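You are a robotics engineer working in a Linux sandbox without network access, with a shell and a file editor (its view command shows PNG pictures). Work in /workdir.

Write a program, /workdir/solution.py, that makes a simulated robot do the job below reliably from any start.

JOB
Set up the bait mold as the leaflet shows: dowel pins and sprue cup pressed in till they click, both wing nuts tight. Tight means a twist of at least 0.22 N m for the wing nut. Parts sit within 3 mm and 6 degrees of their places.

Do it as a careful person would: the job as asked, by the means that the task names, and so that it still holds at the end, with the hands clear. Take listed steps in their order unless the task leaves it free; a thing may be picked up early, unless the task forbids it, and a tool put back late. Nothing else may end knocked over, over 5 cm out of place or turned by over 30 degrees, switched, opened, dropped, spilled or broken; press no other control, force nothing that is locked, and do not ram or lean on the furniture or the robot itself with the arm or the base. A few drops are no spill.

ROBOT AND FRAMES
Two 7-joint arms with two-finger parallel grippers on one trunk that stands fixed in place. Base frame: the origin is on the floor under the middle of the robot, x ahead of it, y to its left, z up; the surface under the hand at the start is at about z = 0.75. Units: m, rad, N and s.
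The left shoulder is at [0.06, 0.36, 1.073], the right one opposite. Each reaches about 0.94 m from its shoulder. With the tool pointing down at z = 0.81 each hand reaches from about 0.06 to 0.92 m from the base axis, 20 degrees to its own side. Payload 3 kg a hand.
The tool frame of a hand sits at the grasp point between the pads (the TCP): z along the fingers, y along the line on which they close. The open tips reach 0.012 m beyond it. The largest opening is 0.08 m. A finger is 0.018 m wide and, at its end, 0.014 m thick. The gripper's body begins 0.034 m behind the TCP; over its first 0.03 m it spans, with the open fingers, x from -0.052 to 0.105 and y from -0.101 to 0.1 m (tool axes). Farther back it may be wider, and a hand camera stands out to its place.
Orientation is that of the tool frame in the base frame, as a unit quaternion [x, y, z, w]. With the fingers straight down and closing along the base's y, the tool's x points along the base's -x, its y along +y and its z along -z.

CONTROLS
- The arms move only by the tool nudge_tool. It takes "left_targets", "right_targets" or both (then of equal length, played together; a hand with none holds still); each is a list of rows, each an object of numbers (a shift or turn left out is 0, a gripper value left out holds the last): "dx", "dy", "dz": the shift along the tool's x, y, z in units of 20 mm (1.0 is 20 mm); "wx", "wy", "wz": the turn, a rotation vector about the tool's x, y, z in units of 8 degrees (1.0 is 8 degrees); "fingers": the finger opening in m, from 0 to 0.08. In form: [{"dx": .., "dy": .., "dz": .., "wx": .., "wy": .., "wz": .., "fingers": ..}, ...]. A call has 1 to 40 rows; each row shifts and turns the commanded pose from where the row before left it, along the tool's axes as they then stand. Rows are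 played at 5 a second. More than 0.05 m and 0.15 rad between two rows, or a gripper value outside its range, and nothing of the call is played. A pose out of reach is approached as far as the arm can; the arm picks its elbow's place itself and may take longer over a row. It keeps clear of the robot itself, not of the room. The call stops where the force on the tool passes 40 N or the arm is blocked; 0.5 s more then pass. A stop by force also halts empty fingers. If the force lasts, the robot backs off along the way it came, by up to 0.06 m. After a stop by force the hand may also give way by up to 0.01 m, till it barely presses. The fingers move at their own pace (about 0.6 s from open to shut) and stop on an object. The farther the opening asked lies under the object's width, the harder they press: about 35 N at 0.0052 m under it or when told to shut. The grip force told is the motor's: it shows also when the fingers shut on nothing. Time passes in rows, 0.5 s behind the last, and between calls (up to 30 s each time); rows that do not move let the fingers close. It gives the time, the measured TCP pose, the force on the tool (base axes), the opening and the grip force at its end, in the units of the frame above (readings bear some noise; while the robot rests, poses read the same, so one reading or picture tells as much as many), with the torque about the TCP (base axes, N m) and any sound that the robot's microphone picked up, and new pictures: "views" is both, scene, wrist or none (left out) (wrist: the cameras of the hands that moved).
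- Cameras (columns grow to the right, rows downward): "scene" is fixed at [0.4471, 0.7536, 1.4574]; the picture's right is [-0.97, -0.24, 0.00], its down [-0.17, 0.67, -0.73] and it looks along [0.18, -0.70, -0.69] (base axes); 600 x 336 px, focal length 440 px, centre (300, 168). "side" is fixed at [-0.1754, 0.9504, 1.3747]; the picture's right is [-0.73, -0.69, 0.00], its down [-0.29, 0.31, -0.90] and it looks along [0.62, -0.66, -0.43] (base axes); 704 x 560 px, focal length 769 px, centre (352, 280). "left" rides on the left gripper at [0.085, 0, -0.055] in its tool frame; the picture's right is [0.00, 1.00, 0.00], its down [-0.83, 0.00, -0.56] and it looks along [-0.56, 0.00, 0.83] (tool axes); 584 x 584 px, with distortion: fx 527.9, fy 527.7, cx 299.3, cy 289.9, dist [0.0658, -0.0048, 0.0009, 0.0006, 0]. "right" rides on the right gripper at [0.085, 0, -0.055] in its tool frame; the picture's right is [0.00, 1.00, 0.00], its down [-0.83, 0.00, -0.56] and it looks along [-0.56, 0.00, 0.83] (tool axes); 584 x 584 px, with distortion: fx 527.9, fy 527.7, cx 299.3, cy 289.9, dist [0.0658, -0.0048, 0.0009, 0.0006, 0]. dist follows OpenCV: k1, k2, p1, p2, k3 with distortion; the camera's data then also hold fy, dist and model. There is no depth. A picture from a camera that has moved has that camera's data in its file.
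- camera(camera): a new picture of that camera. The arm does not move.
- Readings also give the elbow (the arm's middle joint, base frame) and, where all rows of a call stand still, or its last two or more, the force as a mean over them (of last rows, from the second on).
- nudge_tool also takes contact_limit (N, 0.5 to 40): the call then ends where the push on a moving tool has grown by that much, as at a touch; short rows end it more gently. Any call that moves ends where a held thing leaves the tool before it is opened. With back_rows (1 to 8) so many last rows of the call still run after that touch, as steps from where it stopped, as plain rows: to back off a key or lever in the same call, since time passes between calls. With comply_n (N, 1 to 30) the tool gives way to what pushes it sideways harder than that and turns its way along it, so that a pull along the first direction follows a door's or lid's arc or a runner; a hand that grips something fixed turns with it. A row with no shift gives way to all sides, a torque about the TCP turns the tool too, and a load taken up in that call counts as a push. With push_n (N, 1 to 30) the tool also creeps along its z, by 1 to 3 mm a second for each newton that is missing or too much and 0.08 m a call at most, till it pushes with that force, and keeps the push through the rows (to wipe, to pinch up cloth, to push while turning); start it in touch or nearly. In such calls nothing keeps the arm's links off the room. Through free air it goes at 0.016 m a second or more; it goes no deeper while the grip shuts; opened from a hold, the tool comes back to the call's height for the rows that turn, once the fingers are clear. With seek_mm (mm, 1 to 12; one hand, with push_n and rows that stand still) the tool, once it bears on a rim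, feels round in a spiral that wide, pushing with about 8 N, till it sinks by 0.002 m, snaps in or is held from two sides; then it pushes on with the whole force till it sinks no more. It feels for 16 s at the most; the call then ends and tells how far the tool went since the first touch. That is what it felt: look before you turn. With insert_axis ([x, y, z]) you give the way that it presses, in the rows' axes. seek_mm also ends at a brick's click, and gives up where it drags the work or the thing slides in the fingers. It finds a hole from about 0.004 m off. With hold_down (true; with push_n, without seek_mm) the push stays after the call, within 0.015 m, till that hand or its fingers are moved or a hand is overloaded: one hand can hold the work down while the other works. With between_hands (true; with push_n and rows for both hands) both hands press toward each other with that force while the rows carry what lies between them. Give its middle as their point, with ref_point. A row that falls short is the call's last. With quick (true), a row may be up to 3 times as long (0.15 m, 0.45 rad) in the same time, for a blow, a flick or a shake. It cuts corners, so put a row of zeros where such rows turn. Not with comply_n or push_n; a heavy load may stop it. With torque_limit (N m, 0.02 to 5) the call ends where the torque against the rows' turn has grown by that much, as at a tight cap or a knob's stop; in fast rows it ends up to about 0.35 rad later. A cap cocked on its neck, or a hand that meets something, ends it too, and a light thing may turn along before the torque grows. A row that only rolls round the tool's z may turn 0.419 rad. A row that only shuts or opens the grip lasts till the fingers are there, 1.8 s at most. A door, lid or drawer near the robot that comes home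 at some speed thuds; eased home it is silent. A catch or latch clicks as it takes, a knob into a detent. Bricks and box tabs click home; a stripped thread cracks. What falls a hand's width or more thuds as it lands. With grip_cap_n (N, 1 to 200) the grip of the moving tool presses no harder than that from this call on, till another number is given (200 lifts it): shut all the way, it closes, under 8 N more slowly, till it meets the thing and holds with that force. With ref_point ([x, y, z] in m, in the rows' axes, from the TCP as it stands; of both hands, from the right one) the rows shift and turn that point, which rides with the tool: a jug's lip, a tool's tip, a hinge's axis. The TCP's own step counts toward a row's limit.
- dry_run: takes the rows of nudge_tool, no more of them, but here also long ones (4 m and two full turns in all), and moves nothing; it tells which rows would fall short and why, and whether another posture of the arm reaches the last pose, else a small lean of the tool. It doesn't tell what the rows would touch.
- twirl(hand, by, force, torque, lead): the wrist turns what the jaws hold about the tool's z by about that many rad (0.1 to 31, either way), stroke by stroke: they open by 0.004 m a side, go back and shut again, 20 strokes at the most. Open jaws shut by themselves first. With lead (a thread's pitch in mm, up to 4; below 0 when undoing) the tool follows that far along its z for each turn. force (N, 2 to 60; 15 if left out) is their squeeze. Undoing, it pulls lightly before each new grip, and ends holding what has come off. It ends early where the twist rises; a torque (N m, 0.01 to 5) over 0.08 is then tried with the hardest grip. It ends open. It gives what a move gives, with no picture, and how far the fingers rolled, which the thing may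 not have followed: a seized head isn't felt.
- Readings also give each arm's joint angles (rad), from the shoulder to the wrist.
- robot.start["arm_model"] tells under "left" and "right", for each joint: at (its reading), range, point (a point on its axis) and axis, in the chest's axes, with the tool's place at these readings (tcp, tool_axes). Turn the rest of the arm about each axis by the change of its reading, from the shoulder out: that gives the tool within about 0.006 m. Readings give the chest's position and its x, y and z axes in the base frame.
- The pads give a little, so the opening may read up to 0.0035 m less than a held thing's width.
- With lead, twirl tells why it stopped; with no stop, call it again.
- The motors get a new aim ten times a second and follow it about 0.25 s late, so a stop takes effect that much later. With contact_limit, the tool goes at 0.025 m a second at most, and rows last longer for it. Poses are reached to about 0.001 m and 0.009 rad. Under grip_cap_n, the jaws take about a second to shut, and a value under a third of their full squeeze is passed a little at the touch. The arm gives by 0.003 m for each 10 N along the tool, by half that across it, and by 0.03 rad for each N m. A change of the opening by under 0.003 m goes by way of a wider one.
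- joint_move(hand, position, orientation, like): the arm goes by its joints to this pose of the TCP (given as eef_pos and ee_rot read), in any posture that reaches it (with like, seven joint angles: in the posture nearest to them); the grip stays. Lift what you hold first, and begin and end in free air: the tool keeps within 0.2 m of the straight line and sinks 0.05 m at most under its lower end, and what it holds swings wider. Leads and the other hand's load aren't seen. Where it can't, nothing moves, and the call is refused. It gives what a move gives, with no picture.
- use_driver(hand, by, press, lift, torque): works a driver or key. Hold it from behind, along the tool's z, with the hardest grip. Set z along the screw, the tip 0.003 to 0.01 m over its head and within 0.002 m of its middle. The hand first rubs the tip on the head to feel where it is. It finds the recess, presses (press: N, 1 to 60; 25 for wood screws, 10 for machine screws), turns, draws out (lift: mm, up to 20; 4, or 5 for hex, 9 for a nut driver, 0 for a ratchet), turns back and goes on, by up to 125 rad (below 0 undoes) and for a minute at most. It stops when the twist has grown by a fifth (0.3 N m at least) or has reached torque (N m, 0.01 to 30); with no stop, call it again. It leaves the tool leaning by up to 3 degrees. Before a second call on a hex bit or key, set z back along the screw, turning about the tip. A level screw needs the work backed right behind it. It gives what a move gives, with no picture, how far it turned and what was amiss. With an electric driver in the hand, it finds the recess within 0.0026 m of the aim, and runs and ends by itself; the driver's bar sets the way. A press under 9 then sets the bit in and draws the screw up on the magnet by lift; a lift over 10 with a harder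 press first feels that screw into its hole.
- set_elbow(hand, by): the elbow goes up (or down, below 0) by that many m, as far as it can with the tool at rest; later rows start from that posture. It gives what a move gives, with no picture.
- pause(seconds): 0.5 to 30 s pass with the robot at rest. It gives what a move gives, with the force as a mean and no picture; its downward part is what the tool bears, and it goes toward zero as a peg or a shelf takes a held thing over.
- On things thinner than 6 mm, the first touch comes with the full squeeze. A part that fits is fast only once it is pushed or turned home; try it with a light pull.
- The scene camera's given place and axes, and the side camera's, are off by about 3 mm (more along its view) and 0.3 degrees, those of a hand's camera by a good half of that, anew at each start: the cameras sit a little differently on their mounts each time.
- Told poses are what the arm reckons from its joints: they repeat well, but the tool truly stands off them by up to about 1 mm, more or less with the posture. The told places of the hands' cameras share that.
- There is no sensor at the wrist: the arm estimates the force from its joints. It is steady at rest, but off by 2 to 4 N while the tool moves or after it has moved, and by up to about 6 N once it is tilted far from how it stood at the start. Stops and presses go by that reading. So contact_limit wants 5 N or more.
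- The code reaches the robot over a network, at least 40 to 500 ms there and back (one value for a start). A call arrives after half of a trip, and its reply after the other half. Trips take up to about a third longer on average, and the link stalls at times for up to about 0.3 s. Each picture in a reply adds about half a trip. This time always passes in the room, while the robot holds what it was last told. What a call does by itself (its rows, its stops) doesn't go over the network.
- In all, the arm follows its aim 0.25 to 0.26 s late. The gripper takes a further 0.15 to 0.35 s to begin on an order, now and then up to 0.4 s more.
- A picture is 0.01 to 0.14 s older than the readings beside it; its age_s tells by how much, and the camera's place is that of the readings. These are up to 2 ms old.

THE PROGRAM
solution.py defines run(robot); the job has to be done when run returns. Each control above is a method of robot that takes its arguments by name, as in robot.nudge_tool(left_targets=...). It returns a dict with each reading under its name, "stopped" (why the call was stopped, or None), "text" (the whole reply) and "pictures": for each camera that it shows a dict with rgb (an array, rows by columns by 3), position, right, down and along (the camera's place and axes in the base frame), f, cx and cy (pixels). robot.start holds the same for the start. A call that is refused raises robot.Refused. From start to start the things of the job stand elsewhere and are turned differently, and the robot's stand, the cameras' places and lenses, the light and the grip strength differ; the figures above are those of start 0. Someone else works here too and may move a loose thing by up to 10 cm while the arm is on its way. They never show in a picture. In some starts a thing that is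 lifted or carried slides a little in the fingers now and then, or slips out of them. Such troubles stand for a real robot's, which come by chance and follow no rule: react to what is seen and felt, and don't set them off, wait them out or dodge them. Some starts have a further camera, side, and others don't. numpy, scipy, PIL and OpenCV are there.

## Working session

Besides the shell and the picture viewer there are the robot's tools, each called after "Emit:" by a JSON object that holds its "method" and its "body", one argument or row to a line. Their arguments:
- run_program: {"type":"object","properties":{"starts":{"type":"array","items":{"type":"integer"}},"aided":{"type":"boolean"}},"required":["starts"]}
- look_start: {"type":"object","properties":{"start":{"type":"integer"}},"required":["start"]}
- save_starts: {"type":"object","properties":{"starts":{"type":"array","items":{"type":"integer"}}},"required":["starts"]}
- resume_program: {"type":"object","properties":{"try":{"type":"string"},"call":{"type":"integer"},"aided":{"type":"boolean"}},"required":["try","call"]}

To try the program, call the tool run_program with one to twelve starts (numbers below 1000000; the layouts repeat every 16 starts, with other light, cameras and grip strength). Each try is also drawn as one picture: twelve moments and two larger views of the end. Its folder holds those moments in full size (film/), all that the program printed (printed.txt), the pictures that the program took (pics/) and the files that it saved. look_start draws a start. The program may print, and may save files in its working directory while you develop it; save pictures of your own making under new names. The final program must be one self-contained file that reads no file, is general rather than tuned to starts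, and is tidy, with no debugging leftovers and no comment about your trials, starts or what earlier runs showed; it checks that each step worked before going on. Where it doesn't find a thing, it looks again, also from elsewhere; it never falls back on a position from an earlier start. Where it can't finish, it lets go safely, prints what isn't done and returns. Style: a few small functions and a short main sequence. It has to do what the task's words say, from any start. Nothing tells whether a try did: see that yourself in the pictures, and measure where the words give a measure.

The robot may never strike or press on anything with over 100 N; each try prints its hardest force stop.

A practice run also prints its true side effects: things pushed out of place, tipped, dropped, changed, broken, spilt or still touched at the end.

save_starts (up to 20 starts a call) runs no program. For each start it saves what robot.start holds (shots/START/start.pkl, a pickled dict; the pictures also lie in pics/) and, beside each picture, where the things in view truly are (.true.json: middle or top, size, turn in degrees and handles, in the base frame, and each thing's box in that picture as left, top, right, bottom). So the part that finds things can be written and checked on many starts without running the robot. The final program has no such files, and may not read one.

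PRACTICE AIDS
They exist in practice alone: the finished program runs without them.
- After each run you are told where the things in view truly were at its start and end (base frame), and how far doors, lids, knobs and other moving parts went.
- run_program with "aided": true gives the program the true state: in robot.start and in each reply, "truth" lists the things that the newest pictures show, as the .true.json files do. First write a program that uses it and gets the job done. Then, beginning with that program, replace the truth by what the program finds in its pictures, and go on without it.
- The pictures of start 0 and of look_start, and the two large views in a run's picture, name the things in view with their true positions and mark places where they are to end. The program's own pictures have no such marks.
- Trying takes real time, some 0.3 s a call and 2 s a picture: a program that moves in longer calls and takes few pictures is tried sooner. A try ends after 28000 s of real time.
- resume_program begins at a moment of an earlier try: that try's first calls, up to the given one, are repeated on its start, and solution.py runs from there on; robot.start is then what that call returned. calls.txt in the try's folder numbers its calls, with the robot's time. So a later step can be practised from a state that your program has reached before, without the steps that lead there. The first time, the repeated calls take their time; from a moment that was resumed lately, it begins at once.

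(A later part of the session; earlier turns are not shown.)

Emit:
{"method": "run_program", "body": {
  "starts": [0,2,8,11],
  "aided": true
}}

```text
start 0: the program ran to its end; ended at 898 s after 430 calls; force stops 0; side effects: none; picture: runs/016_start0/film.png
truly, at the start (base frame, m): thick core rod middle [0.588, 0.334, 0.777], turned -90.0 degrees; thin core rod middle [0.588, 0.378, 0.776], turned -90.0 degrees; thin core rod middle [0.588, 0.246, 0.776], turned -90.0 degrees; thick core rod middle [0.588, 0.29, 0.777], turned -90.0 degrees; mold top middle [0.717, 0.185, 0.784], turned -93.0 degrees; dowel pin middle [0.452, 0.081, 0.762], turned -112.0 degrees; dowel pin middle [0.5, 0.166, 0.772], turned 58.0 degrees; wing nut middle [0.642, -0.192, 0.771], turned 90.0 degrees; wing nut middle [0.476, -0.104, 0.761], turned 122.0 degrees; sprue cup middle [0.749, -0.108, 0.774], turned 132.0 degrees; bait mold middle [0.591, 0.1, 0.786], turned -90.0 degrees; mold work board middle [0.633, 0.1, 0.762], turned -90.0 degrees; leaflet middle [0.907, 0.171, 0.883], turned -92.0 degrees
truly, at the end (base frame, m): thick core rod middle [0.569, 0.151, 0.786], turned -90.0 degrees; thin core rod middle [0.568, 0.117, 0.786], turned -89.0 degrees; thin core rod middle [0.569, 0.083, 0.786], turned -90.0 degrees; thick core rod middle [0.569, 0.049, 0.786], turned -90.0 degrees; mold top middle [0.588, 0.101, 0.804], turned -90.0 degrees; dowel pin middle [0.611, 0.02, 0.785], turned -70.0 degrees; dowel pin middle [0.612, 0.18, 0.785], turned 44.0 degrees; wing nut middle [0.581, 0.18, 0.811], turned 37.0 degrees; wing nut middle [0.58, 0.02, 0.811], turned 107.0 degrees; sprue cup middle [0.612, 0.101, 0.804], turned 144.0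 degrees
right wing nut: the right wing nut is not down and tight
left wing nut: the left wing nut is not down and tight
The mold is set up.
clock 897.7 calls 430 pics 70

start 2: the program ran to its end; ended at 909 s after 227 calls; force stops 0; side effects: none; picture: runs/016_start2/film.png
truly, at the start (base frame, m): thick core rod middle [0.638, 0.284, 0.777], turned -90.0 degrees; thin core rod middle [0.638, 0.328, 0.776], turned -90.0 degrees; thin core rod middle [0.638, 0.196, 0.776], turned -90.0 degrees; thick core rod middle [0.638, 0.24, 0.777], turned -90.0 degrees; mold top middle [0.778, 0.05, 0.786], turned -90.0 degrees; dowel pin middle [0.822, -0.168, 0.772], turned -101.0 degrees; dowel pin middle [0.759, -0.243, 0.772], turned 115.0 degrees; wing nut middle [0.547, 0.109, 0.771], turned 35.0 degrees; wing nut middle [0.678, -0.27, 0.761], turned 27.0 degrees; sprue cup middle [0.566, 0.064, 0.774], turned 106.0 degrees; bait mold middle [0.641, 0.05, 0.786], turned -90.0 degrees; mold work board middle [0.683, 0.05, 0.762], turned -90.0 degrees
truly, at the end (base frame, m): thick core rod middle [0.638, 0.284, 0.777], turned -90.0 degrees; thin core rod middle [0.71, 0.211, 0.766], turned 31.0 degrees; thin core rod middle [0.618, 0.033, 0.786], turned -90.0 degrees; thick core rod middle [0.638, 0.24, 0.777], turned -90.0 degrees; mold top middle [0.778, 0.05, 0.786], turned -90.0 degrees; dowel pin middle [0.661, -0.03, 0.785], turned -42.0 degrees; dowel pin middle [0.661, 0.13, 0.785], turned -173.0 degrees; wing nut middle [0.547, 0.109, 0.771], turned 35.0 degrees; wing nut middle [0.678, -0.27, 0.761], turned 27.0 degrees; sprue cup middle [0.566, 0.064, 0.774], turned 106.0 degrees
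left thin core rod: the thin core rod is not where it was
left thin core rod: the thick core rod is not where it was
left thin core rod: the thin core rod is not where it was
left thin core rod: no thin core rod is to be found
left thin core rod: the thin core rod is not where it was
left thin core rod: no thin core rod is to be found
left thin core rod: the thick core rod is not where it was
left thin core rod: the thin core rod is not where it was
Stopped: gave up on the left thin core rod
Not done: left thin core rod, right thick core rod, left thick core rod, mold top, right wing nut, left wing nut, sprue cup
clock 908.5 calls 227 pics 117

start 8: the program ran to its end; ended at 800 s after 366 calls; force stops 0; side effects: none; picture: runs/016_start8/film.png
truly, at the start (base frame, m): thick core rod middle [0.638, 0.334, 0.777], turned -90.0 degrees; thin core rod middle [0.638, 0.378, 0.776], turned -90.0 degrees; thin core rod middle [0.638, 0.246, 0.776], turned -90.0 degrees; thick core rod middle [0.638, 0.29, 0.777], turned -90.0 degrees; mold top middle [0.743, -0.182, 0.778], turned 11.0 degrees; dowel pin middle [0.842, 0.125, 0.755], turned 94.0 degrees; dowel pin middle [0.738, -0.109, 0.772], turned -34.0 degrees; wing nut middle [0.5, 0.075, 0.761], turned 81.0 degrees; wing nut middle [0.85, -0.056, 0.756], turned -111.0 degrees; sprue cup middle [0.723, -0.003, 0.774], turned -29.0 degrees; bait mold middle [0.641, 0.1, 0.786], turned -90.0 degrees; mold work board middle [0.683, 0.1, 0.762], turned -90.0 degrees
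truly, at the end (base frame, m): thick core rod middle [0.618, 0.151, 0.786], turned -90.0 degrees; thin core rod middle [0.618, 0.117, 0.786], turned -90.0 degrees; thin core rod middle [0.618, 0.083, 0.786], turned -89.0 degrees; thick core rod middle [0.618, 0.049, 0.786], turned -90.0 degrees; mold top middle [0.638, 0.099, 0.804], turned -90.0 degrees; dowel pin middle [0.661, 0.18, 0.785], turned 134.0 degrees; dowel pin middle [0.661, 0.02, 0.785], turned 25.0 degrees; wing nut middle [0.63, 0.02, 0.811], turned -112.0 degrees; wing nut middle [0.85, -0.056, 0.756], turned -111.0 degrees; sprue cup middle [0.723, -0.003, 0.774], turned -29.0 degrees
right wing nut: the right wing nut is not down and tight
left wing nut: there is no way to take hold of the wing nut
left wing nut: there is no way to take hold of the wing nut
left wing nut: there is no way to take hold of the wing nut
left wing nut: there is no way to take hold of the wing nut
left wing nut: there is no way to take hold of the wing nut
left wing nut: there is no way to take hold of the wing nut
left wing nut: there is no way to take hold of the wing nut
left wing nut: there is no way to take hold of the wing nut
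Stopped: gave up on the left wing nut
Not done: left wing nut, sprue cup
clock 800.3 calls 366 pics 79

start 11: the program ran to its end; ended at 985 s after 485 calls; force stops 0; side effects: none; picture: runs/016_start11/film.png
truly, at the start (base frame, m): thick core rod middle [0.688, 0.284, 0.777], turned -90.0 degrees; thin core rod middle [0.688, 0.328, 0.776], turned -90.0 degrees; thin core rod middle [0.688, 0.196, 0.776], turned -90.0 degrees; thick core rod middle [0.688, 0.24, 0.777], turned -90.0 degrees; mold top middle [0.838, 0.208, 0.782], turned 80.0 degrees; dowel pin middle [0.887, -0.039, 0.762], turned -137.0 degrees; dowel pin middle [0.565, -0.111, 0.762], turned 125.0 degrees; wing nut middle [0.711, -0.281, 0.761], turned 8.0 degrees; wing nut middle [0.594, 0.027, 0.771], turned 154.0 degrees; sprue cup middle [0.542, -0.057, 0.764], turned 57.0 degrees; bait mold middle [0.691, 0.05, 0.786], turned -90.0 degrees; mold work board middle [0.733, 0.05, 0.762], turned -90.0 degrees
truly, at the end (base frame, m): thick core rod middle [0.668, 0.1, 0.786], turned -90.0 degrees; thin core rod middle [0.668, 0.066, 0.786], turned -89.0 degrees; thin core rod middle [0.667, 0.032, 0.786], turned -90.0 degrees; thick core rod middle [0.668, -0.001, 0.786], turned -90.0 degrees; mold top middle [0.687, 0.049, 0.804], turned -90.0 degrees; dowel pin middle [0.711, 0.13, 0.785], turned 165.0 degrees; dowel pin middle [0.711, -0.03, 0.785], turned 142.0 degrees; wing nut middle [0.68, 0.13, 0.811], turned 22.0 degrees; wing nut middle [0.68, -0.03, 0.811], turned 51.0 degrees; sprue cup middle [0.711, 0.049, 0.804], turned 59.0 degrees
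left dowel pin: the dowel pin is not where it was
right thick core rod: the thick core rod is not where it was
right thick core rod: the thick core rod is not where it was
right wing nut: the right wing nut is not down and tight
left wing nut: the left wing nut is not down and tight
The mold is set up.
clock 985.4 calls 485 pics 78
```

```bash
cd /workdir; awk '/===== right thick/{p=1} p' runs/016_start0/log.txt | cut -c1-230 | head -120
```

```text
 290.3 c127  ===== right thick core rod
 297.1 c128  second_thoughts thick core rod 1v e31 m104/0.50 [559.5 290.6 776.3] t1 y-0 d[-0.2 -0.9 -0.  -0.  -1.4 -0.2] vs re rod [ 0.5  0.5 -0.1] t0 
 297.1 c130  choose thick core rod -> left gap 14 open 23 pick lean 1 head 180; put lean 0 head 180 goal [538.9  49.6 785.7] t0 y-0 
 304.2 c131  refine e32 m206/0.52 [561.2 290.2 776.3] t2 y-0 d[ 1.7 -0.4  0.1  0.  -0.2 -0.1] vs re rod [2.2 0.  0.2] t0
 312.7 c139      l {'contact_limit': 6} z782.4 F [1.5, 0.5, 3.4] Tz 0.13 gap 0.0226  
 315.1 c141  pick_up gap 13.7 
 318.8 c142  measure_mold e33 m682/0.76 [588.3 100.4 785.6] t0 y-0 d[-0.1 -0.1 -0.1  0.   0.2  0.1] vs t mold [-2.7  0.4  3.1] t0 
 318.8 c142  measure_load e34 m109/0.34 [538.2  50.2 810.7] t1 y-0 d[-0.7 -0.   1.5  0.   0.7  0. ] vs re rod [1.2 0.1 0.3] t2 held [1.8 0.  5.7] steady m109/0.34 slid m116/0.43 
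 324.5 c149  line_up level 790.2 off [ 0.1  0.1 -0.9 -0.4  0.   0.2] 
 326.7 c150      l {'contact_limit': 7} z796.9 F [1.1, 1.9, 1.7] Tz 0.02 gap 0.0137  stopped in row 8 (left hand): the force on the tool changed by as much
 329.1 c151      l {'push_n': 9, 'seek_mm': 3, 'insert_axis': [-0.017, 0.005, 1.0]} z790.3 F [2.3, 1.1, 1.0] Tz 0.04 gap 0.0137  stopped in row 10 (left hand): it sank and bears again, or is held fro
 330.1 c152      l {'contact_limit': 7} z790.3 F [2.1, 1.2, 3.5] Tz 0.04 gap 0.0137  
 334.7 c155  measure_mold e35 m762/0.89 [588.5 100.6 785.7] t0 y-0 d[ 0.2  0.2  0.1  0.1  0.2 -0. ] vs t mold [-2.5  0.6  3.2] t0 
 334.7 c155  check e36 m205/0.45 [539.9  84.5 785.6] t0 y-1 d[ 0.7  0.8 -0.   0.   0.1 -0.8] vs re rod [ 0.9  1.  -0.4] t0
 334.7 c155  check e37 m188/0.45 [539.5 118.2 785.7] t0 y1 d[ 0.3  0.6  0.  -0.  -0.1  0.7] vs re rod [ 0.5  1.5 -0.3] t0
 334.7 c155  check e38 m176/0.40 [540.2  49.4 785.7] t0 y-0 d[ 1.1 -0.3  0.  -0.  -0.2 -0.1] vs re rod [ 1.2  0.3 -0.2] t0
 334.7 c155  ===== left thick core rod
 341.5 c156  second_thoughts thick core rod 1v e39 m118/0.52 [559.3 335.  776.2] t1 y-0 d[ 0.  -0.  -0.1 -0.  -1.4 -0.4] vs re rod [ 0.3  0.7 -0.1] t0 
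 341.5 c158  choose thick core rod -> left gap 14 open 23 pick lean 1 head 180; put lean 0 head 180 goal [539.2 151.7 785.7] t0 y-0 
 348.9 c159  refine e40 m188/0.50 [560.4 334.1 776.2] t1 y0 d[ 1.1 -0.8  0.1 -0.   0.   0.6] vs re rod [ 1.4  0.2 -0.1] t0
 354.0 c163      l {'contact_limit': 6} z782.3 F [1.3, 1.2, 2.9] Tz 0.01 gap 0.0227  
 356.2 c165  pick_up gap 13.6 
 359.4 c166  measure_mold e41 m617/0.76 [588.  100.  785.5] t0 y-0 d[-0.5 -0.6 -0.2  0.1 -0.  -0.1] vs t mold [-3. -0.  3.] t0 
 359.4 c166  measure_load e42 m165/0.46 [538.6 150.7 810.2] t2 y0 d[ 0.3 -0.3  0.5 -0.  -2.5  0.2] vs re rod [ 1.6 -0.3  2.4] t4 held [2.6 0.3 6.6] steady m165/0.46 slid m230/0.54 
 363.6 c171  line_up level 791.2 off [ 0.   0.   0.  -0.1  0.   0. ] 
 365.6 c172      l {'contact_limit': 7} z798.5 F [1.9, 1.6, 0.8] Tz -0.07 gap 0.0136  stopped in row 7 (left hand): the force on the tool changed by as much
 369.4 c173      l {'push_n': 9, 'seek_mm': 3, 'insert_axis': [0.037, 0.005, 0.999]} z788.9 F [2.1, -1.0, 1.4] Tz 0.02 gap 0.0135  stopped in row 10 (left hand): it sank and bears again, or is held fro
 370.2 c174      l {'contact_limit': 7} z789.5 F [1.7, 0.4, 0.2] Tz 0.04 gap 0.0135  
 374.8 c177  measure_mold e43 m752/0.88 [588.  100.3 785.5] t0 y-0 d[-0.   0.3  0.   0.1  0.1 -0. ] vs t mold [-3.   0.3  3. ] t0 
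 374.8 c177  check e44 m162/0.44 [539.6  84.  785.5] t0 y1 d[ 1.   0.6  0.   0.  -0.   0.8] vs re rod [ 0.6  1.3 -0.4] t0
 374.8 c177  check e45 m234/0.50 [539.3 116.9 785.5] t0 y1 d[ 0.6 -0.5 -0.   0.  -0.   0.7] vs re rod [ 0.3  0.2 -0.5] t0
 374.8 c177  check e46 m0/0.00 [538.5  49.4 785.5] t0 y-0 d[ 0.  0.  0.  0.  0. -0.] vs re rod [-0.5  0.3 -0.5] t0
 374.8 c177  check e47 m145/0.37 [539.8 151.7 785.6] t0 y-1 d[ 0.9  0.3  0.1  0.  -0.2 -0.5] vs re rod [ 0.8  0.3 -0.3] t0
 374.8 c177  ===== mold top
 381.4 c178  second_thoughts mold top 1v e48 m869/0.72 [719.2 185.6 764.6] t6 y-3 d[-0.   0.2  5.7 -1.6 -5.4  2.8] vs ld top [ 0.5  1.  -1.8] t6 
 385.7 c179  second_thoughts mold top 2v e49 m1677/0.75 [719.1 185.7 764.4] t6 y-3 d[-0.1  0.3  5.5 -1.8 -5.8  2.7] vs ld top [ 0.3  1.2 -2. ] t6 
 385.7 c181  choose mold top -> left gap 14 open 32 pick lean 6 head -93; put lean 0 head -90 goal [588.  100.3 785.5] t0 y-0 
 389.5 c182  measure_mold e50 m1086/0.91 [587.7 100.5 785.2] t0 y-0 d[-0.3  0.2 -0.3  0.  -0.  -0. ] vs t mold [-3.3  0.5  2.7] t0 
 389.5 c182  check e51 m122/0.43 [539.1  84.  785.3] t0 y0 d[ 0.7  0.2  0.1 -0.  -0.   0.4] vs re rod [ 0.1  1.1 -0.7] t0
 389.5 c182  check e52 m129/0.40 [538.8 117.  785.3] t0 y-1 d[ 0.3 -0.7  0.  -0.  -0.  -0.7] vs re rod [-0.2 -0.5 -0.7] t0
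 389.5 c182  check e53 m112/0.45 [539.1  49.2 785.3] t0 y0 d[ 0.9 -0.5  0.1  0.  -0.1  0.3] vs re rod [ 0.1  0.2 -0.7] t0
 389.5 c182  check e54 m207/0.46 [539.3 152.  785.4] t0 y-1 d[ 0.6  0.3  0.2  0.  -0.1 -0.7] vs re rod [ 0.3  0.5 -0.5] t0
 393.0 c183  refine e55 m766/0.79 [718.9 184.7 764.4] t6 y-3 d[-0.2 -1.   0.   0.1 -0.1 -0.2] vs ld top [ 0.1  0.2 -2. ] t6
 396.9 c185      l {'contact_limit': 6} z791.3 F [0.8, 1.6, 1.9] Tz -0.01 gap 0.0315  
 399.5 c187  pick_up gap 13.9 
 402.5 c188  measure_load e56 m369/0.71 [588.7 101.1 826.8] t1 y-0 d[ 0.8  0.  -0.3 -0.2 -0.5 -0.1] vs ld top [-0.6  0.  -0.5] t0 held [-0.2  8.8 29.2] steady m369/0.71 slid m343/0.71 
 405.3 c191  line_up level 813.6 off [ 0.1  0.2 -0.3 -0.   0.2 -0. ] 
 410.3 c192      l {'contact_limit': 7} z813.9 F [1.0, -0.8, -2.8] Tz 0.06 gap 0.0139  
 422.2 c196  check e57 m2121/0.73 [588.4 101.2 785.2] t0 y-0 d[ 0.7  0.7 -0.1 -0.  -0.4  0. ] vs ld top [ 0.3  1.2 -1.2] t0
 422.2 c196  ===== right wing nut
 430.8 c198  second_thoughts wing nut 1v e58 m107/0.46 [ 476.6 -103.8  749. ] t0 y122 d[ 0.3  0.3  0.1 -0.  -0.4  2.1] vs ng nut [ 0.5  0.2 -1.5] t0 
 430.8 c200  choose wing nut -> right gap 38 open 56 pick lean 0 head 32; put lean 0 head 75 goal [579.4  20.5 806.7] t0 y165 
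 434.9 c201  refine e59 m238/0.60 [ 475.9 -103.9  749.1] t0 y122 d[-0.6 -0.1  0.  -0.   0.  -0.3] vs ng nut [-0.1  0.1 -1.4] t0
 440.6 c205      r {'contact_limit': 6} z772.2 F [0.2, -1.5, -0.7] Tz 0.05 gap 0.056  
 443.7 c207  pick_up gap 38.2 
 446.9 c208  measure_mold e60 m457/0.65 [587.6 100.3 785.1] t0 y0 d[-0.1 -0.2 -0.1  0.1 -0.1  0.3] vs ld top [-0.4  0.3 -1.2] t0 
 446.9 c208  measure_load e61 m159/0.56 [580.6  19.9 827.6] t0 y165 d[-0.1 -0.   0.8  0.4  0.   0.9] vs ng nut [-0.5 -1.1  0.1] t1 held [-5.4  0.1 22.2] steady m159/0.56 slid m162/0.57 
 451.9 c214  line_up level 829.0 off [ 0.   0.2 -0.1 -0.1  0.2  0.1] 
 453.9 c215      r {'contact_limit': 7} z829.5 F [-0.1, -0.7, -0.9] Tz 0.14 gap 0.0382  stopped in row 7 (right hand): the force on the tool changed by as muc
 458.6 c218  measure_mold e62 m607/0.69 [587.7 100.3 785.5] t0 y0 d[ 0.   0.   0.3  0.1 -0.  -0. ] vs ld top [-0.3  0.3 -0.9] t0 
 458.6 c218  nut_on_stud e63 m397/0.65 [579.6  19.3 807.7] t0 y165 d[-0.1 -1.   0.2  0.1 -0.  -0.1] vs ng nut [-0.4 -0.7  0.2] t0 in mold [ -8.1 -81.   22.2] t0 y165 
 467.7 c223      r {'contact_limit': 6} z823.7 F [-0.4, -0.4, -0.7] Tz 0.22 gap 0.0502  
 472.9 c225      r {'torque_limit': 0.35} z823.2 F [-2.0, -1.8, -0.6] Tz -0.04 gap 0.0143  
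 483.3 c229      r {'torque_limit': 0.35} z822.9 F [-2.3, -2.4, 1.0] Tz 0.0 gap 0.0142  
 493.3 c233      r {'torque_limit': 0.35} z822.6 F [1.1, -0.9, -0.9] Tz 0.16 gap 0.0141  
 503.4 c237      r {'torque_limit': 0.35} z822.8 F [1.4, 0.4, -0.4] Tz 0.01 gap 0.0139  
 514.4 c241      r {'torque_limit': 0.35} z822.5 F [1.9, -0.5, 0.8] Tz 0.15 gap 0.0138  
 525.3 c245      r {'torque_limit': 0.35} z823.1 F [-0.5, -2.4, 1.2] Tz 0.05 gap 0.0135  
 534.7 c249      r {'torque_limit': 0.35} z822.9 F [-1.9, -2.3, 2.9] Tz 0.11 gap 0.0133  
 545.0 c253      r {'torque_limit': 0.35} z822.5 F [1.9, -1.0, -2.7] Tz 0.0 gap 0.0133  
 557.5 c259  measure_mold e64 m618/0.70 [587.9 100.1 785.3] t0 y0 d[ 0.2 -0.3 -0.2  0.  -0.1  0. ] vs ld top [-0.2  0.  -1. ] t0 
 557.5 c259  nut_on_stud e65 m315/0.56 [579.8  19.  802.7] t0 y-8 d[-0.2 -1.  -0.6 -0.  -0.1 -8.5] vs ng nut [-0.2 -0.9  0.2] t0 in mold [ -8.2 -81.   17.4] t0 y-9 
 557.5 c259  TROUBLE the right wing nut is not down and tight
 557.5 c259  ===== right wing nut
 559.9 c260  measure_mold e66 m643/0.71 [588.  100.4 785.6] t0 y0 d[ 0.2  0.3  0.3  0.1  0.  -0. ] vs ld top [ 0.   0.3 -0.8] t0 
 559.9 c260  nut_on_stud e67 m297/0.53 [579.9  19.4 802.9] t0 y-8 d[-0.2 -1.  -0.7 -0.  -0.1 -8.5] vs ng nut [-0.1 -0.6  0.4] t0 in mold [ -8.2 -81.   17.3] t0 y-9 
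 567.2 c263      r {'contact_limit': 6} z818.2 F [0.8, 0.0, 0.4] Tz 0.1 gap 0.0495  
 572.8 c265      r {'torque_limit': 0.35} z817.9 F [-0.7, -3.4, -1.6] Tz -0.04 gap 0.0144  
 583.6 c269      r {'torque_limit': 0.35} z817.9 F [-1.3, -3.4, 1.0] Tz 0.09 gap 0.0142  
 593.6 c273      r {'torque_limit': 0.35} z817.6 F [-1.7, -1.4, 0.5] Tz -0.03 gap 0.0141  
 603.2 c277      r {'torque_limit': 0.35} z817.9 F [0.4, -3.7, 0.7] Tz -0.03 gap 0.013  
 610.0 c281      r {'torque_limit': 0.35} z818.6 F [1.0, -0.4, 0.9] Tz 0.16 gap 0.0129  stopped in row 7 (right hand): the torque grew by the amount asked; th
 611.1 c282      r {'torque_limit': 0.35} z819.3 F [1.0, -0.9, 1.7] Tz 0.06 gap 0.0127  stopped in row 3 (right hand): the torque grew by the amount asked; th
 612.0 c283      r {'torque_limit': 0.35} z819.8 F [-0.9, 1.2, 1.6] Tz -0.06 gap 0.0126  stopped in row 2 (right hand): the torque grew by the amount asked; th
 613.0 c284      r {'torque_limit': 0.35} z820.4 F [1.1, -4.2, -0.3] Tz -0.07 gap 0.0124  stopped in row 2 (right hand): the torque grew by the amount asked; th
 624.6 c291      r {'torque_limit': 0.35} z822.9 F [-1.7, -5.6, 9.0] Tz 0.5 gap 0.0106  stopped in row 3 (right hand): the torque grew by the amount asked; th
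 625.5 c292      r {'torque_limit': 0.35} z823.2 F [0.5, 0.1, -0.6] Tz 0.69 gap 0.0103  stopped in row 2 (right hand): the torque grew by the amount asked; th
 629.8 c295  measure_mold e68 m640/0.73 [588.  100.4 785.3] t0 y-0 d[-0.1  0.  -0.3  0.1 -0.  -0.1] vs ld top [-0.   0.4 -1.1] t0 
 629.8 c295  nut_on_stud e69 m232/0.57 [579.8  20.1 799.4] t0 y107 d[-0.1 -0.3  0.1  0.1 -0.1  1.5] vs ng nut [-0.2  0.1 -0.1] t0 in mold [ -8.1 -80.3  14.1] t0 y107 
 629.8 c295  ===== left wing nut
 634.0 c296  second_thoughts wing nut 1v e70 m190/0.54 [ 641.9 -191.9  759.1] t0 y90 d[-0.3  0.6  0.2 -0.4 -0.2 -0.2] vs ng nut [-0.1  0.2 -1.4] t0 
 634.0 c298  choose wing nut -> right gap 14 open 32 pick lean 0 head 90; put lean 0 head 90 goal [580.  180.4 806.8] t0 y90 
 639.2 c299  refine e71 m195/0.51 [ 642.  -192.   759.2] t0 y90 d[ 0.  -0.1  0.   0.1  0.1 -0.2] vs ng nut [-0.   0.1 -1.3] t0
 647.7 c307      r {'contact_limit': 6} z774.4 F [1.1, -0.5, 0.1] Tz -0.14 gap 0.0322  
 650.3 c309  pick_up gap 14.9 
 654.9 c310  measure_mold e72 m624/0.70 [588.1 100.2 785.9] t1 y-0 d[ 0.1 -0.2  0.6 -0.5 -0.2 -0.1] vs ld top [-0.   0.3 -0.4] t0 
 654.9 c310  measure_load e73 m208/0.55 [590.8 182.8 829.1] t1 y88 d[ 0.1  0.1  0.8  0.7 -0.3  0.2] vs ng nut [-0.2 -0.3 -0.4] t1 held [-0.8 -0.  14.2] steady m208/0.55 slid m207/0.55 
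 658.5 c314  line_up level 821.8 off [-0.1 -0.4  0.3 -0.1  0.1  0.1] 
 660.6 c315      r {'contact_limit': 7} z821.8 F [0.7, -1.0, 1.9] Tz 0.25 gap 0.0148  stopped in row 7 (right hand): the force on the tool changed by as muc
 665.2 c318  measure_mold e74 m507/0.79 [587.9 100.2 786. ] t1 y-0 d[-0.2 -0.   0.1 -0.5 -0.4 -0.1] vs ld top [-0.2  0.3 -0.3] t0 
 665.2 c318  nut_on_stud e75 m183/0.63 [580.  179.7 807.5] t0 y90 d[-0.1 -0.5 -0.5  0.   0.1 -0. ] vs ng nut [ 0.1 -0.3  0. ] t0 in mold [-8.1 79.5 21.5] t0 y90 
 675.3 c327      r {'contact_limit': 6} z823.1 F [0.1, -0.5, 0.2] Tz 0.13 gap 0.0498  
 679.5 c329      r {'torque_limit': 0.35} z823.0 F [0.0, -0.7, -0.3] Tz 0.1 gap 0.0144  
 690.5 c333      r {'torque_limit': 0.35} z822.7 F [1.0, -0.4, -0.5] Tz -0.05 gap 0.0144  
 701.6 c337      r {'torque_limit': 0.35} z822.8 F [-0.6, -0.6, 0.6] Tz 0.03 gap 0.0141  
 711.8 c341      r {'torque_limit': 0.35} z822.4 F [-0.1, -0.1, 0.6] Tz 0.11 gap 0.0141  
 723.5 c345      r {'torque_limit': 0.35} z822.7 F [-0.3, -1.7, -1.3] Tz 0.09 gap 0.0138  
 734.6 c349      r {'torque_limit': 0.35} z822.6 F [1.5, -1.6, -1.0] Tz 0.2 gap 0.0137  
 744.9 c353      r {'torque_limit': 0.35} z822.3 F [1.6, -1.4, -2.6] Tz 0.08 gap 0.0136  
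 755.8 c357      r {'torque_limit': 0.35} z822.4 F [1.5, -0.8, 0.2] Tz -0.13 gap 0.0134  
 769.1 c363  measure_mold e76 m287/0.68 [588.2 100.4 785.8] t1 y-0 d[ 0.3  0.3 -0.2 -0.4 -0.3  0. ] vs ld top [ 0.1  0.6 -0.6] t0 
 769.1 c363  nut_on_stud e77 m183/0.48 [580.4 179.8 802.4] t0 y2 d[-0.1 -0.6 -1.4  0.1  0.1  1.8] vs ng nut [ 0.4 -0.2 -0.1] t0 in mold [-8.1 79.4 16.6] t0 y2 
 769.1 c363  TROUBLE the left wing nut is not down and tight
 769.1 c363  ===== left wing nut
 771.5 c364  measure_mold e78 m318/0.74 [588.1 100.4 785.9] t1 y-0 d[-0.1 -0.   0.1 -0.4 -0.4 -0. ] vs ld top [-0.   0.5 -0.4] t0 
 771.5 c364  nut_on_stud e79 m193/0.48 [580.3 179.9 802.4] t0 y2 d[ -0.1  -0.5   2.5   0.1   0.1 -13.1] vs ng nut [ 0.3 -0.1 -0.1] t0 in mold [-8.1 79.5 16.5] t0 y2 
 783.3 c373      r {'contact_limit': 6} z817.6 F [-1.0, -0.3, 1.6] Tz 0.26 gap 0.0493  
 790.2 c375      r {'torque_limit': 0.35} z817.2 F [0.8, 0.0, -0.5] Tz 0.04 gap 0.0147  
 801.7 c379      r {'torque_limit': 0.35} z817.2 F [1.1, 0.1, 0.2] Tz 0.03 gap 0.0145  
 813.4 c383      r {'torque_limit': 0.35} z817.3 F [-0.9, 0.7, -0.4] Tz 0.05 gap 0.0143  
```

View /workdir/runs/016_start0/film.png

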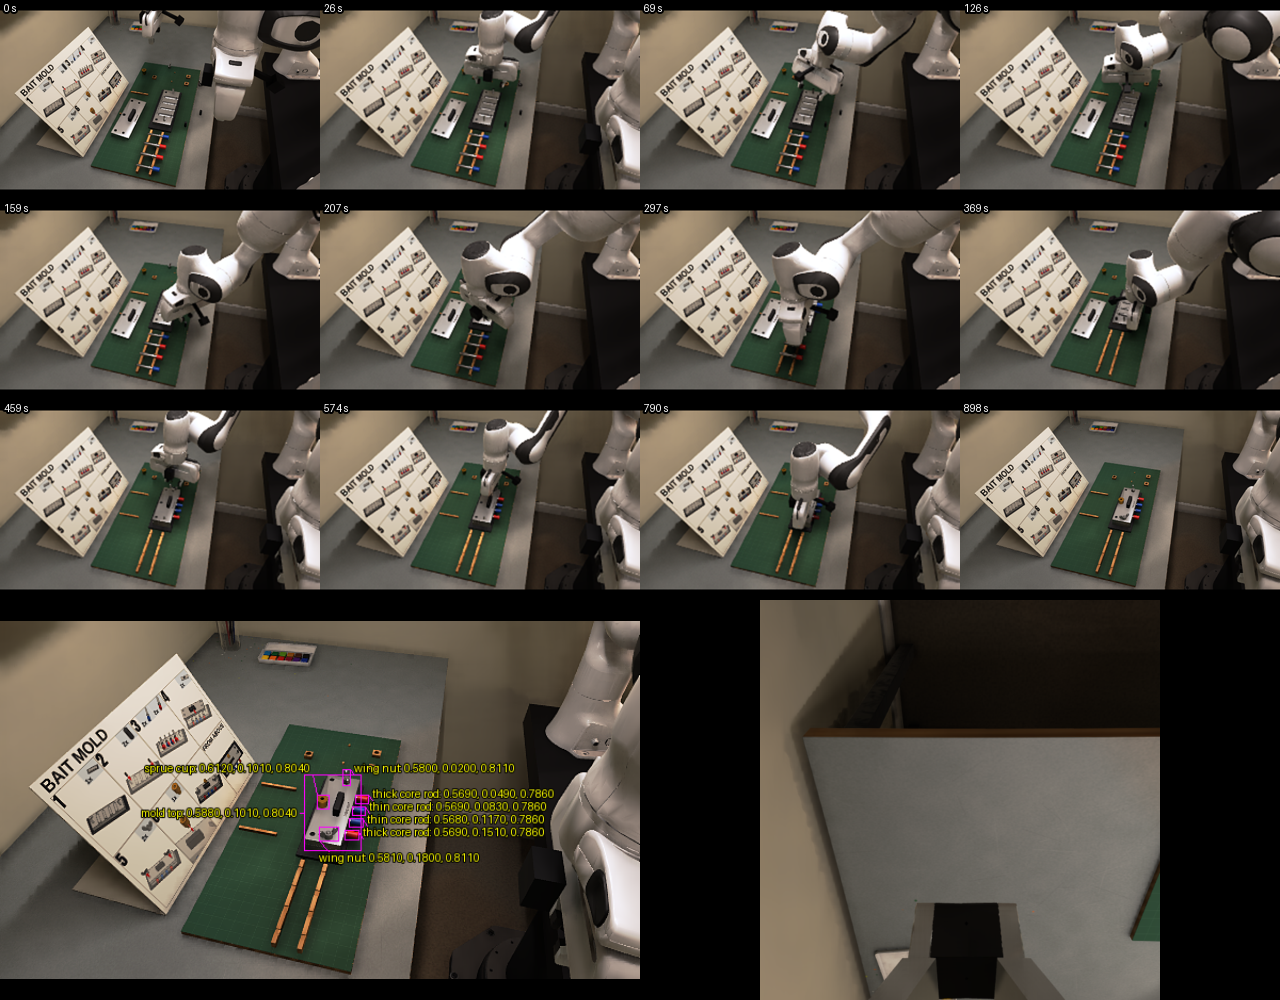

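```bash
cd /workdir; awk '$1>813' runs/016_start0/log.txt | cut -c1-200 | head -32; echo; awk '/===== right thin/{p=1} p' runs/016_start2/log.txt | grep -v "dry " | cut -c1-210 | head -60
```

```text
        thick core rod m128/0.44 [559.7 291.5 776.3] t1 y0
        thick core rod m60/0.35 [559.3 335.  777.7] t0 y-6
        thin core rod m172/0.38 [559.5 246.7 774.9] t1 y-4
        thin core rod m39/0.40 [559.7 379.3 774.8] t1 y0
        mold top m2982/0.77 [719.2 185.4 764.9] t6 y-3
        wing nut m386/0.60 [ 476.3 -104.1  749.1] t0 y123
        dowel pin m251/0.69 [452.2  81.2 761.4] t1 y1
        wing nut m235/0.58 [ 642.2 -192.4  759. ] t0 y90
        dowel pin m204/0.51 [500.2 166.5 771.2] t0 y-2
        sprue cup m201/0.68 [ 749.3 -108.3  759. ] t0 y3 (50s)
 813.4 c383      r {'torque_limit': 0.35} z817.3 F [-0.9, 0.7, -0.4] Tz 0.05 gap 0.0143  
 824.3 c387      r {'torque_limit': 0.35} z817.3 F [0.8, 0.6, 1.1] Tz -0.26 gap 0.0141  
 834.3 c391      r {'torque_limit': 0.35} z819.5 F [0.9, -1.1, 2.5] Tz -0.02 gap 0.0127  stopped in row 14 (right hand): the torque grew by the amount asked; t
 835.3 c392      r {'torque_limit': 0.35} z820.0 F [-0.3, 0.4, 0.0] Tz 0.01 gap 0.0126  stopped in row 2 (right hand): the torque grew by the amount asked; th
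 836.3 c393      r {'torque_limit': 0.35} z820.2 F [1.4, 0.0, 1.0] Tz 0.01 gap 0.0124  stopped in row 2 (right hand): the torque grew by the amount asked; th
 837.2 c394      r {'torque_limit': 0.35} z822.0 F [-1.0, -1.7, 3.8] Tz 0.12 gap 0.012  stopped in row 2 (right hand): the torque grew by the amount asked; th
 843.7 c398      r {'torque_limit': 0.35} z820.9 F [1.5, 0.4, 0.4] Tz 0.2 gap 0.0124  stopped in row 2 (right hand): the torque grew by the amount asked; th
 844.6 c399      r {'torque_limit': 0.35} z823.0 F [2.7, -0.5, 2.2] Tz 0.61 gap 0.0097  stopped in row 2 (right hand): the torque grew by the amount asked; th
 851.2 c402  measure_mold e80 m397/0.77 [588.  100.6 785.7] t1 y-0 d[-0.1  0.2 -0.2 -0.4 -0.4  0. ] vs ld top [-0.1 -0.3 -0.6] t0 
 851.2 c402  nut_on_stud e81 m166/0.46 [580.4 180.2 799.4] t0 y37 d[ 0.1 -0.5 -0.3 -0.  -0.  -7.7] vs ng nut [-0.6  0.2 -1.1] t0 in mold [-7.9 79.5 13.7] t0 y37 
 851.2 c402  ===== sprue cup
 855.8 c403  second_thoughts sprue cup 1v e82 m195/0.74 [ 748.9 -107.6  759.3] t1 y-1 d[-0.4  0.7  0.3  0.1 -0.5 -0.8] vs ue cup [-0.2  0.4 -0.7] t0 
 855.8 c405  choose sprue cup -> right gap 22 open 40 pick lean 1 head 29; put lean 0 head 30 goal [612.  100.5 792.7] t0 y-0 
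 860.3 c406  refine e83 m220/0.63 [ 748.8 -107.6  759.3] t1 y-1 d[-0.1  0.   0.   0.1  0.  -0.3] vs ue cup [-0.3  0.3 -0.7] t0
 868.8 c414      r {'contact_limit': 6} z786.4 F [0.2, -0.9, 0.9] Tz 0.19 gap 0.0396  
 871.2 c416  pick_up gap 21.2 
 874.8 c417  measure_mold e84 m190/0.59 [588.  100.5 785.8] t1 y0 d[ 0.  -0.1  0.1  0.1  0.6  0.2] vs ld top [ 0.2 -0.5 -0.6] t0 
 874.8 c417  measure_load e85 m155/0.52 [617.1 103.8 816.7] t1 y-1 d[ 0.6  0.6 -0.1  0.3 -0.2  0.2] vs ue cup [ 0.1 -0.3 -0.3] t1 held [-1.1  0.2 27.1] steady m155/0.52 slid m197/0.61 
 875.8 c418  line_up level 820.0 off [ 0.   0.1 -0.4  0.1 -0.1  0.2] 
 878.2 c419      r {'contact_limit': 7} z818.6 F [1.5, -0.6, -0.8] Tz 0.08 gap 0.0205  
 882.8 c422  measure_mold e86 m267/0.54 [587.9  99.6 785.7] t0 y0 d[-0.1 -1.  -0.1  0.2  0.3  0.1] vs ld top [ 0.  -1.5 -0.6] t0 
 891.5 c428      r {'contact_limit': 15} z830.1 F [1.7, -1.6, 0.5] Tz 0.07 gap 0.0 snap stopped in row 17 (right hand): the force on the tool changed by as mu

 223.6 c79   ===== right thin core rod
 234.2 c81   second_thoughts thin core rod 1v e14 m119/0.52 [608.1 196.6 774.6] t1 y-0 d[-0.4  0.4 -0.1 -0.  -0.5 -0.5] vs re rod [-0.9  0.4 -1.1] t0 
 234.2 c83   choose thin core rod -> left gap 14 open 23 pick lean 6 head 180; put lean 5 head -180 goal [588.7  33.1 785.7] t0 y0 
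 243.6 c84   refine e15 m249/0.56 [607.8 195.9 774.6] t0 y0 d[-0.3 -0.7  0.   0.   0.1  0.5] vs re rod [-1.2 -0.1 -1.1] t0
 255.5 c92       l {'contact_limit': 6} z781.5 F [-0.2, 0.1, 2.8] Tz 0.05 gap 0.0224  
 258.7 c94   pick_up gap 13.6 
 262.1 c95   measure_mold e16 m835/0.91 [637.2  49.7 785.7] t0 y-0 d[-0.8 -0.4 -0.  -0.  -0.  -0.2] vs t mold [-3.8 -0.3  3.2] t0 
 262.1 c95   measure_load e17 m225/0.50 [587.3  31.9 810.4] t0 y-0 d[ 0.4 -0.2  1.5  0.  -0.1  0.1] vs re rod [-0.7 -0.1 -0.4] t0 held [2.9 0.2 5. ] steady m225/0.50 slid m224/0.50 
 265.8 c98   line_up level 791.1 off [-0.   0.2  0.3  0.   0.2 -0. ] 
 268.6 c99       l {'contact_limit': 7} z790.2 F [-0.6, 1.6, 0.6] Tz -0.06 gap 0.0136  
 274.1 c102  measure_mold e18 m994/0.87 [637.2  49.9 785.5] t0 y-0 d[-0.   0.2 -0.2 -0.  -0.2 -0. ] vs t mold [-3.8 -0.1  3. ] t0 
 274.1 c102  check e19 m263/0.56 [588.3  32.8 785.6] t0 y0 d[ 0.5 -0.2  0.1  0.  -0.1  0.3] vs re rod [-0.7 -0.1 -0.4] t0
 274.1 c102  ===== left thin core rod
 281.5 c103  second_thoughts thin core rod 1v e20 m129/0.53 [604.9 328.3 779.3] t4 y-0 d[-2.3  0.3  0.1  0.   0.2 -0.2] vs re rod [-4.2  0.2  1.1] t0 
 281.5 c103  choose thin core rod -> None 
 281.5 c105  choose thin core rod -> left gap 14 open 32 pick lean 1 head 180; put lean 5 head -60 goal [723.4 185.5 766.1] t0 y120 
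 290.3 c106  refine e21 m96/0.51 [609.  328.1 779.3] t4 y0 d[ 4.  -0.2  0.   0.  -0.   0.3] vs re rod [-0.1  0.1  1.2] t0
 301.9 c114      l {'contact_limit': 6} z786.9 F [0.3, 0.7, 0.7] Tz 0.0 gap 0.0318  
 305.2 c116  pick_up gap 13.6 
 313.0 c118      l {'contact_limit': 5} z779.1 F [-1.2, 1.2, 0.6] Tz 0.08 gap 0.0136  stopped in row 10 (left hand): the force on the tool changed by as muc
 320.0 c121  second_thoughts thin core rod 1v e22 m52/0.29 [724.5 186.3 766.1] t0 y125 d[ 1.2  2.  -0.  -0.3 -0.1  0.1] vs re rod [-2.2 -0.9 -0.1] t4 
 325.0 c122  second_thoughts thin core rod 2v e23 m81/0.27 [723.9 185.8 767.3] t3 y116 d[ 0.6  1.4 -0.   0.5  0.2  1.3] vs re rod [ 1.   0.7 -0.4] t4 
 340.8 c125  search 
        thin core rod m101/0.33 [723.4 186.3 766.2] t0 y125 
 345.5 c126  second_thoughts thin core rod 1v e24 m59/0.31 [724.7 186.2 766. ] t0 y125 d[ 1.3 -0.1 -0.1 -0.2 -0.   0. ] vs re rod [-2.  -1.  -0.1] t4 
 345.5 c126  choose thin core rod -> None 
 345.5 c128  choose thin core rod -> left gap 14 open 23 pick lean 10 head -55; put lean 10 head -60 goal [755.4 189.5 766.1] t0 y120 
 350.8 c129  refine e25 m-29/0.21 [724.6 185.6 766. ] t0 y125 d[-0.1 -0.6 -0.  -0.   0.   0.1] vs re rod [-2.1 -1.7 -0.1] t4
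 350.8 c129  TROUBLE the thin core rod is not where it was
 350.8 c129  ===== left thin core rod
 354.8 c130  second_thoughts thin core rod 1v e26 m62/0.30 [723.8 186.2 767.3] t4 y124 d[-0.9 -0.  -0.  -0.  -0.  -1.4] vs re rod [-2.2 -0.8 -0.7] t4 
 354.8 c130  choose thin core rod -> None 
 354.8 c130  choose thin core rod -> None 
 358.3 c131  second_thoughts thick core rod 1v e27 m118/0.56 [604.5 240.3 781.5] t4 y-0 d[-0.   0.2  0.1 -0.   0.5 -0.1] vs re rod [-4.6  0.3  2.3] t0 
 358.3 c133  choose thick core rod -> left gap 14 open 23 pick lean 4 head 180; put lean 0 head -60 goal [577.4 199.5 767.1] t0 y120 
 366.7 c134  refine e28 m116/0.49 [609.8 239.8 781.6] t4 y-0 d[ 5.3 -0.5  0.   0.  -0.   0. ] vs re rod [ 0.7 -0.2  2.3] t0
 366.7 c134  TROUBLE the thick core rod is not where it was
 366.7 c134  ===== left thin core rod
 373.8 c135  second_thoughts thin core rod 1v e29 m54/0.30 [724.6 186.3 766.1] t0 y125 d[ 0.8  0.2 -0.1 -0.1 -0.1  0.2] vs re rod [-2.1 -1.  -0. ] t4 
 378.7 c136  second_thoughts thin core rod 2v e30 m70/0.29 [722.6 184.6 766.8] t6 y118 d[-1.2 -1.6 -0.5 -2.1 -0.9 -1.7] vs re rod [-1.  -1.  -2.3] t4 
 394.5 c139  search 
        thin core rod m109/0.34 [723.7 186.  766.2] t0 y125 
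 399.2 c140  second_thoughts thin core rod 1v e31 m60/0.30 [724.6 186.1 766. ] t0 y125 d[ 0.9  0.  -0.1 -0.   0.   0.1] vs re rod [-2.  -1.2  0. ] t4 
 399.2 c140  choose thin core rod -> None 
 399.2 c142  choose thin core rod -> left gap 14 open 23 pick lean 10 head -55; put lean 10 head -60 goal [755.4 189.5 766.1] t0 y120 
 404.5 c143  refine e32 m10/0.23 [725.  183.3 766. ] t0 y125 d[ 0.3 -2.8 -0.   0.   0.  -0.1] vs re rod [-1.7 -4.   0. ] t4
 404.5 c143  TROUBLE the thin core rod is not where it was
 404.5 c143  ===== left thin core rod
 408.6 c144  second_thoughts thin core rod 1v e33 m52/0.30 [724.4 186.5 766. ] t0 y125 d[-0.2  0.4 -0.1 -0.1  0.   0.2] vs re rod [-2.3 -0.8  0. ] t4 
 413.5 c145  second_thoughts thin core rod 2v e34 m68/0.26 [723.8 185.9 766.1] t1 y125 d[-0.8 -0.2  0.  -0.5 -0.3 -0.2] vs re rod [-2.8 -1.3 -0.2] t4 
 429.3 c148  search 
        thin core rod m105/0.34 [724.  185.8 767.3] t4 y116 
 434.1 c149  second_thoughts thin core rod 1v e35 m50/0.30 [724.6 186.3 766. ] t0 y125 d[ 0.6  0.4 -0.1 -0.1 -0.   0.1] vs re rod [-2.1 -1.  -0. ] t4 
 439.0 c150  second_thoughts thin core rod 2v e36 m86/0.30 [722.4 184.4 766.9] t6 y118 d[-1.6 -1.5 -0.5 -1.9 -0.8 -1.9] vs re rod [-1.2 -1.2 -2.2] t4 
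 439.0 c150  search  
 468.8 c158  search 
        thick core rod m146/0.49 [607.6 283.9 778.9] t0 y-0
        thick core rod m131/0.49 [607.2 240.  779.8] t0 y-0
        mold top m1152/0.74 [778.   49.9 767.2] t1 y-0
        sprue cup m409/0.75 [565.6  63.8 758.9] t0 y-2
```

```bash
cd /workdir; grep -n -B4 TROUBLE runs/016_start11/log.txt | grep -v torque_l | cut -c1-210 | head -24;  echo; awk '/===== left wing/{p=1} p' runs/016_start8/log.txt | cut -c1-210 | head -24
```

```text
30- 150.0 c49   second_thoughts dowel pin 1v e9 m78/0.62 [886.4 -38.6 762.4] t0 y-1 d[ 0.2  0.3  0.1 -0.  -0.2 -1.4] vs el pin [-0.6  0.4  0.4] t0 
31- 150.0 c49   choose dowel pin -> None 
32- 150.0 c51   choose dowel pin -> right gap 8 open 26 pick lean 40 head 179; put lean 40 head 150 goal [ 683.6 -100.5  772.3] t0 y-30 
33- 158.8 c52   refine e10 m-11/0.20 [885.4 -37.9 762.4] t0 y-1 d[-1.   0.7  0.   0.  -0.   0. ] vs el pin [-1.6  1.1  0.4] t0
34: 158.8 c52   TROUBLE the dowel pin is not where it was
--
84- 342.5 c144  ===== right thick core rod
85- 349.3 c145  second_thoughts thick core rod 1v e36 m128/0.55 [654.9 237.6 782.7] t4 y0 d[-0.2 -0.   0.1 -0.   0.4  0. ] vs re rod [-4.2 -2.4  3.5] t0 
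86- 349.3 c147  choose thick core rod -> left gap 14 open 32 pick lean 1 head -180; put lean 5 head 180 goal [637.9  -3.2 786.4] t0 y-0 
87- 356.6 c148  refine e37 m166/0.59 [660.4 237.8 782.7] t4 y-0 d[ 5.5  0.2  0.   0.  -0.2 -0.1] vs re rod [ 1.3 -2.2  3.6] t0
88: 356.6 c148  TROUBLE the thick core rod is not where it was
89- 356.6 c148  ===== right thick core rod
90- 363.2 c149  second_thoughts thick core rod 1v e38 m113/0.53 [655.  237.5 782.7] t4 y-0 d[ 0.1 -0.1  0.1  0.   0.3 -0.1] vs re rod [-4.  -2.5  3.5] t0 
91- 363.2 c151  choose thick core rod -> left gap 14 open 32 pick lean 1 head 180; put lean 5 head 180 goal [637.9  -3.2 786.4] t0 y-0 
92- 370.3 c152  refine e39 m162/0.62 [660.7 237.6 782.7] t4 y-0 d[ 5.6  0.1  0.  -0.  -0.2 -0.1] vs re rod [ 1.6 -2.4  3.6] t0
93: 370.3 c152  TROUBLE the thick core rod is not where it was
--
165- 654.7 c301  measure_mold e72 m355/0.62 [686.9  46.4 786.4] t1 y-0 d[ 0.1 -0.8  0.1  0.3 -0.5 -0.1] vs ld top [-1.3 -2.6  0. ] t0 
166- 654.7 c301  nut_on_stud e73 m238/0.59 [679.  -33.  801.6] t0 y13 d[ 0.2  0.6  1.2  0.   0.  -2.3] vs ng nut [-1.  -3.   0.1] t0 in mold [ -7.8 -79.4  15.2] t0 y13 
167: 654.7 c301  TROUBLE the right wing nut is not down and tight
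--
206- 857.9 c410  measure_mold e84 m395/0.64 [686.4  46.5 786.2] t0 y-0 d[ 0.2  0.2 -0.2 -0.1  0.1  0. ] vs ld top [-0.5 -2.4 -0.2] t0 
207- 857.9 c410  nut_on_stud e85 m190/0.54 [678.6 126.9 803.1] t0 y23 d[-0.2  0.3 -1.1  0.   0.1 -6.4] vs ng nut [-0.4 -2.1  0.6] t0 in mold [-8.2 80.3 16.9] t0 y24 
208: 857.9 c410  TROUBLE the left wing nut is not down and tight

 721.8 c349  ===== left wing nut
 726.2 c350  second_thoughts wing nut 1v e74 m140/0.55 [844.1 -52.1 759.7] t116 y69 d[  0.6  -0.   -0.1  -0.3  -0.1 -11.5] vs ng nut [ 2.9  0.4 -0.8] t116 
 730.6 c351  second_thoughts wing nut 2v e75 m268/0.53 [843.7 -52.1 759.8] t116 y68 d[  0.2  -0.   -0.1  -0.3   0.1 -11.8] vs ng nut [ 2.5  0.4 -0.8] t116 
 730.6 c351  choose wing nut -> None 
 730.6 c351  choose wing nut -> None 
 730.6 c351  TROUBLE there is no way to take hold of the wing nut
 730.6 c351  ===== left wing nut
 735.4 c352  second_thoughts wing nut 1v e76 m139/0.54 [845.3 -52.1 758.7] t116 y69 d[ 1.6 -0.  -1.   0.3 -0.5  0.6] vs ng nut [ 4.1  0.5 -1.8] t116 
 739.7 c353  second_thoughts wing nut 2v e77 m258/0.51 [843.8 -52.1 759.8] t116 y68 d[ 0.1  0.  -0.1 -0.2 -0.1  8.5] vs ng nut [ 2.6  0.5 -0.8] t116 
 739.7 c353  choose wing nut -> None 
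 739.7 c353  choose wing nut -> None 
 739.7 c353  TROUBLE there is no way to take hold of the wing nut
 739.7 c353  ===== left wing nut
 744.4 c354  second_thoughts wing nut 1v e78 m137/0.53 [844.5 -52.2 759.7] t116 y69 d[  0.6  -0.1  -0.2   0.   -0.2 -11. ] vs ng nut [ 3.3  0.4 -0.9] t116 
 748.7 c355  second_thoughts wing nut 2v e79 m262/0.51 [843.9 -52.3 759.8] t116 y68 d[ 0.1 -0.2 -0.1 -0.2 -0.1  8.5] vs ng nut [ 2.7  0.3 -0.8] t116 
 748.7 c355  choose wing nut -> None 
 748.7 c355  choose wing nut -> None 
 748.7 c355  TROUBLE there is no way to take hold of the wing nut
 748.7 c355  ===== left wing nut
 753.4 c356  second_thoughts wing nut 1v e80 m128/0.52 [844.5 -52.1 759.7] t116 y69 d[  0.6   0.2  -0.1  -0.2  -0.2 -11.3] vs ng nut [ 3.3  0.5 -0.9] t116 
 757.7 c357  second_thoughts wing nut 2v e81 m250/0.50 [843.9 -52.2 759.8] t116 y69 d[ 0.   0.1 -0.1 -0.2 -0.1  8.6] vs ng nut [ 2.7  0.3 -0.8] t116 
 757.7 c357  choose wing nut -> None 
 757.7 c357  choose wing nut -> None 
 757.7 c357  TROUBLE there is no way to take hold of the wing nut
```

```bash
cd /workdir; python3 dev/ev.py 16_2 14 15 20 21 22 25 27 16_11 10 && python3 -c "
import cv2; im=cv2.imread('v/a.png'); print(im.shape)"
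```

```text
(800, 1600, 3)
```

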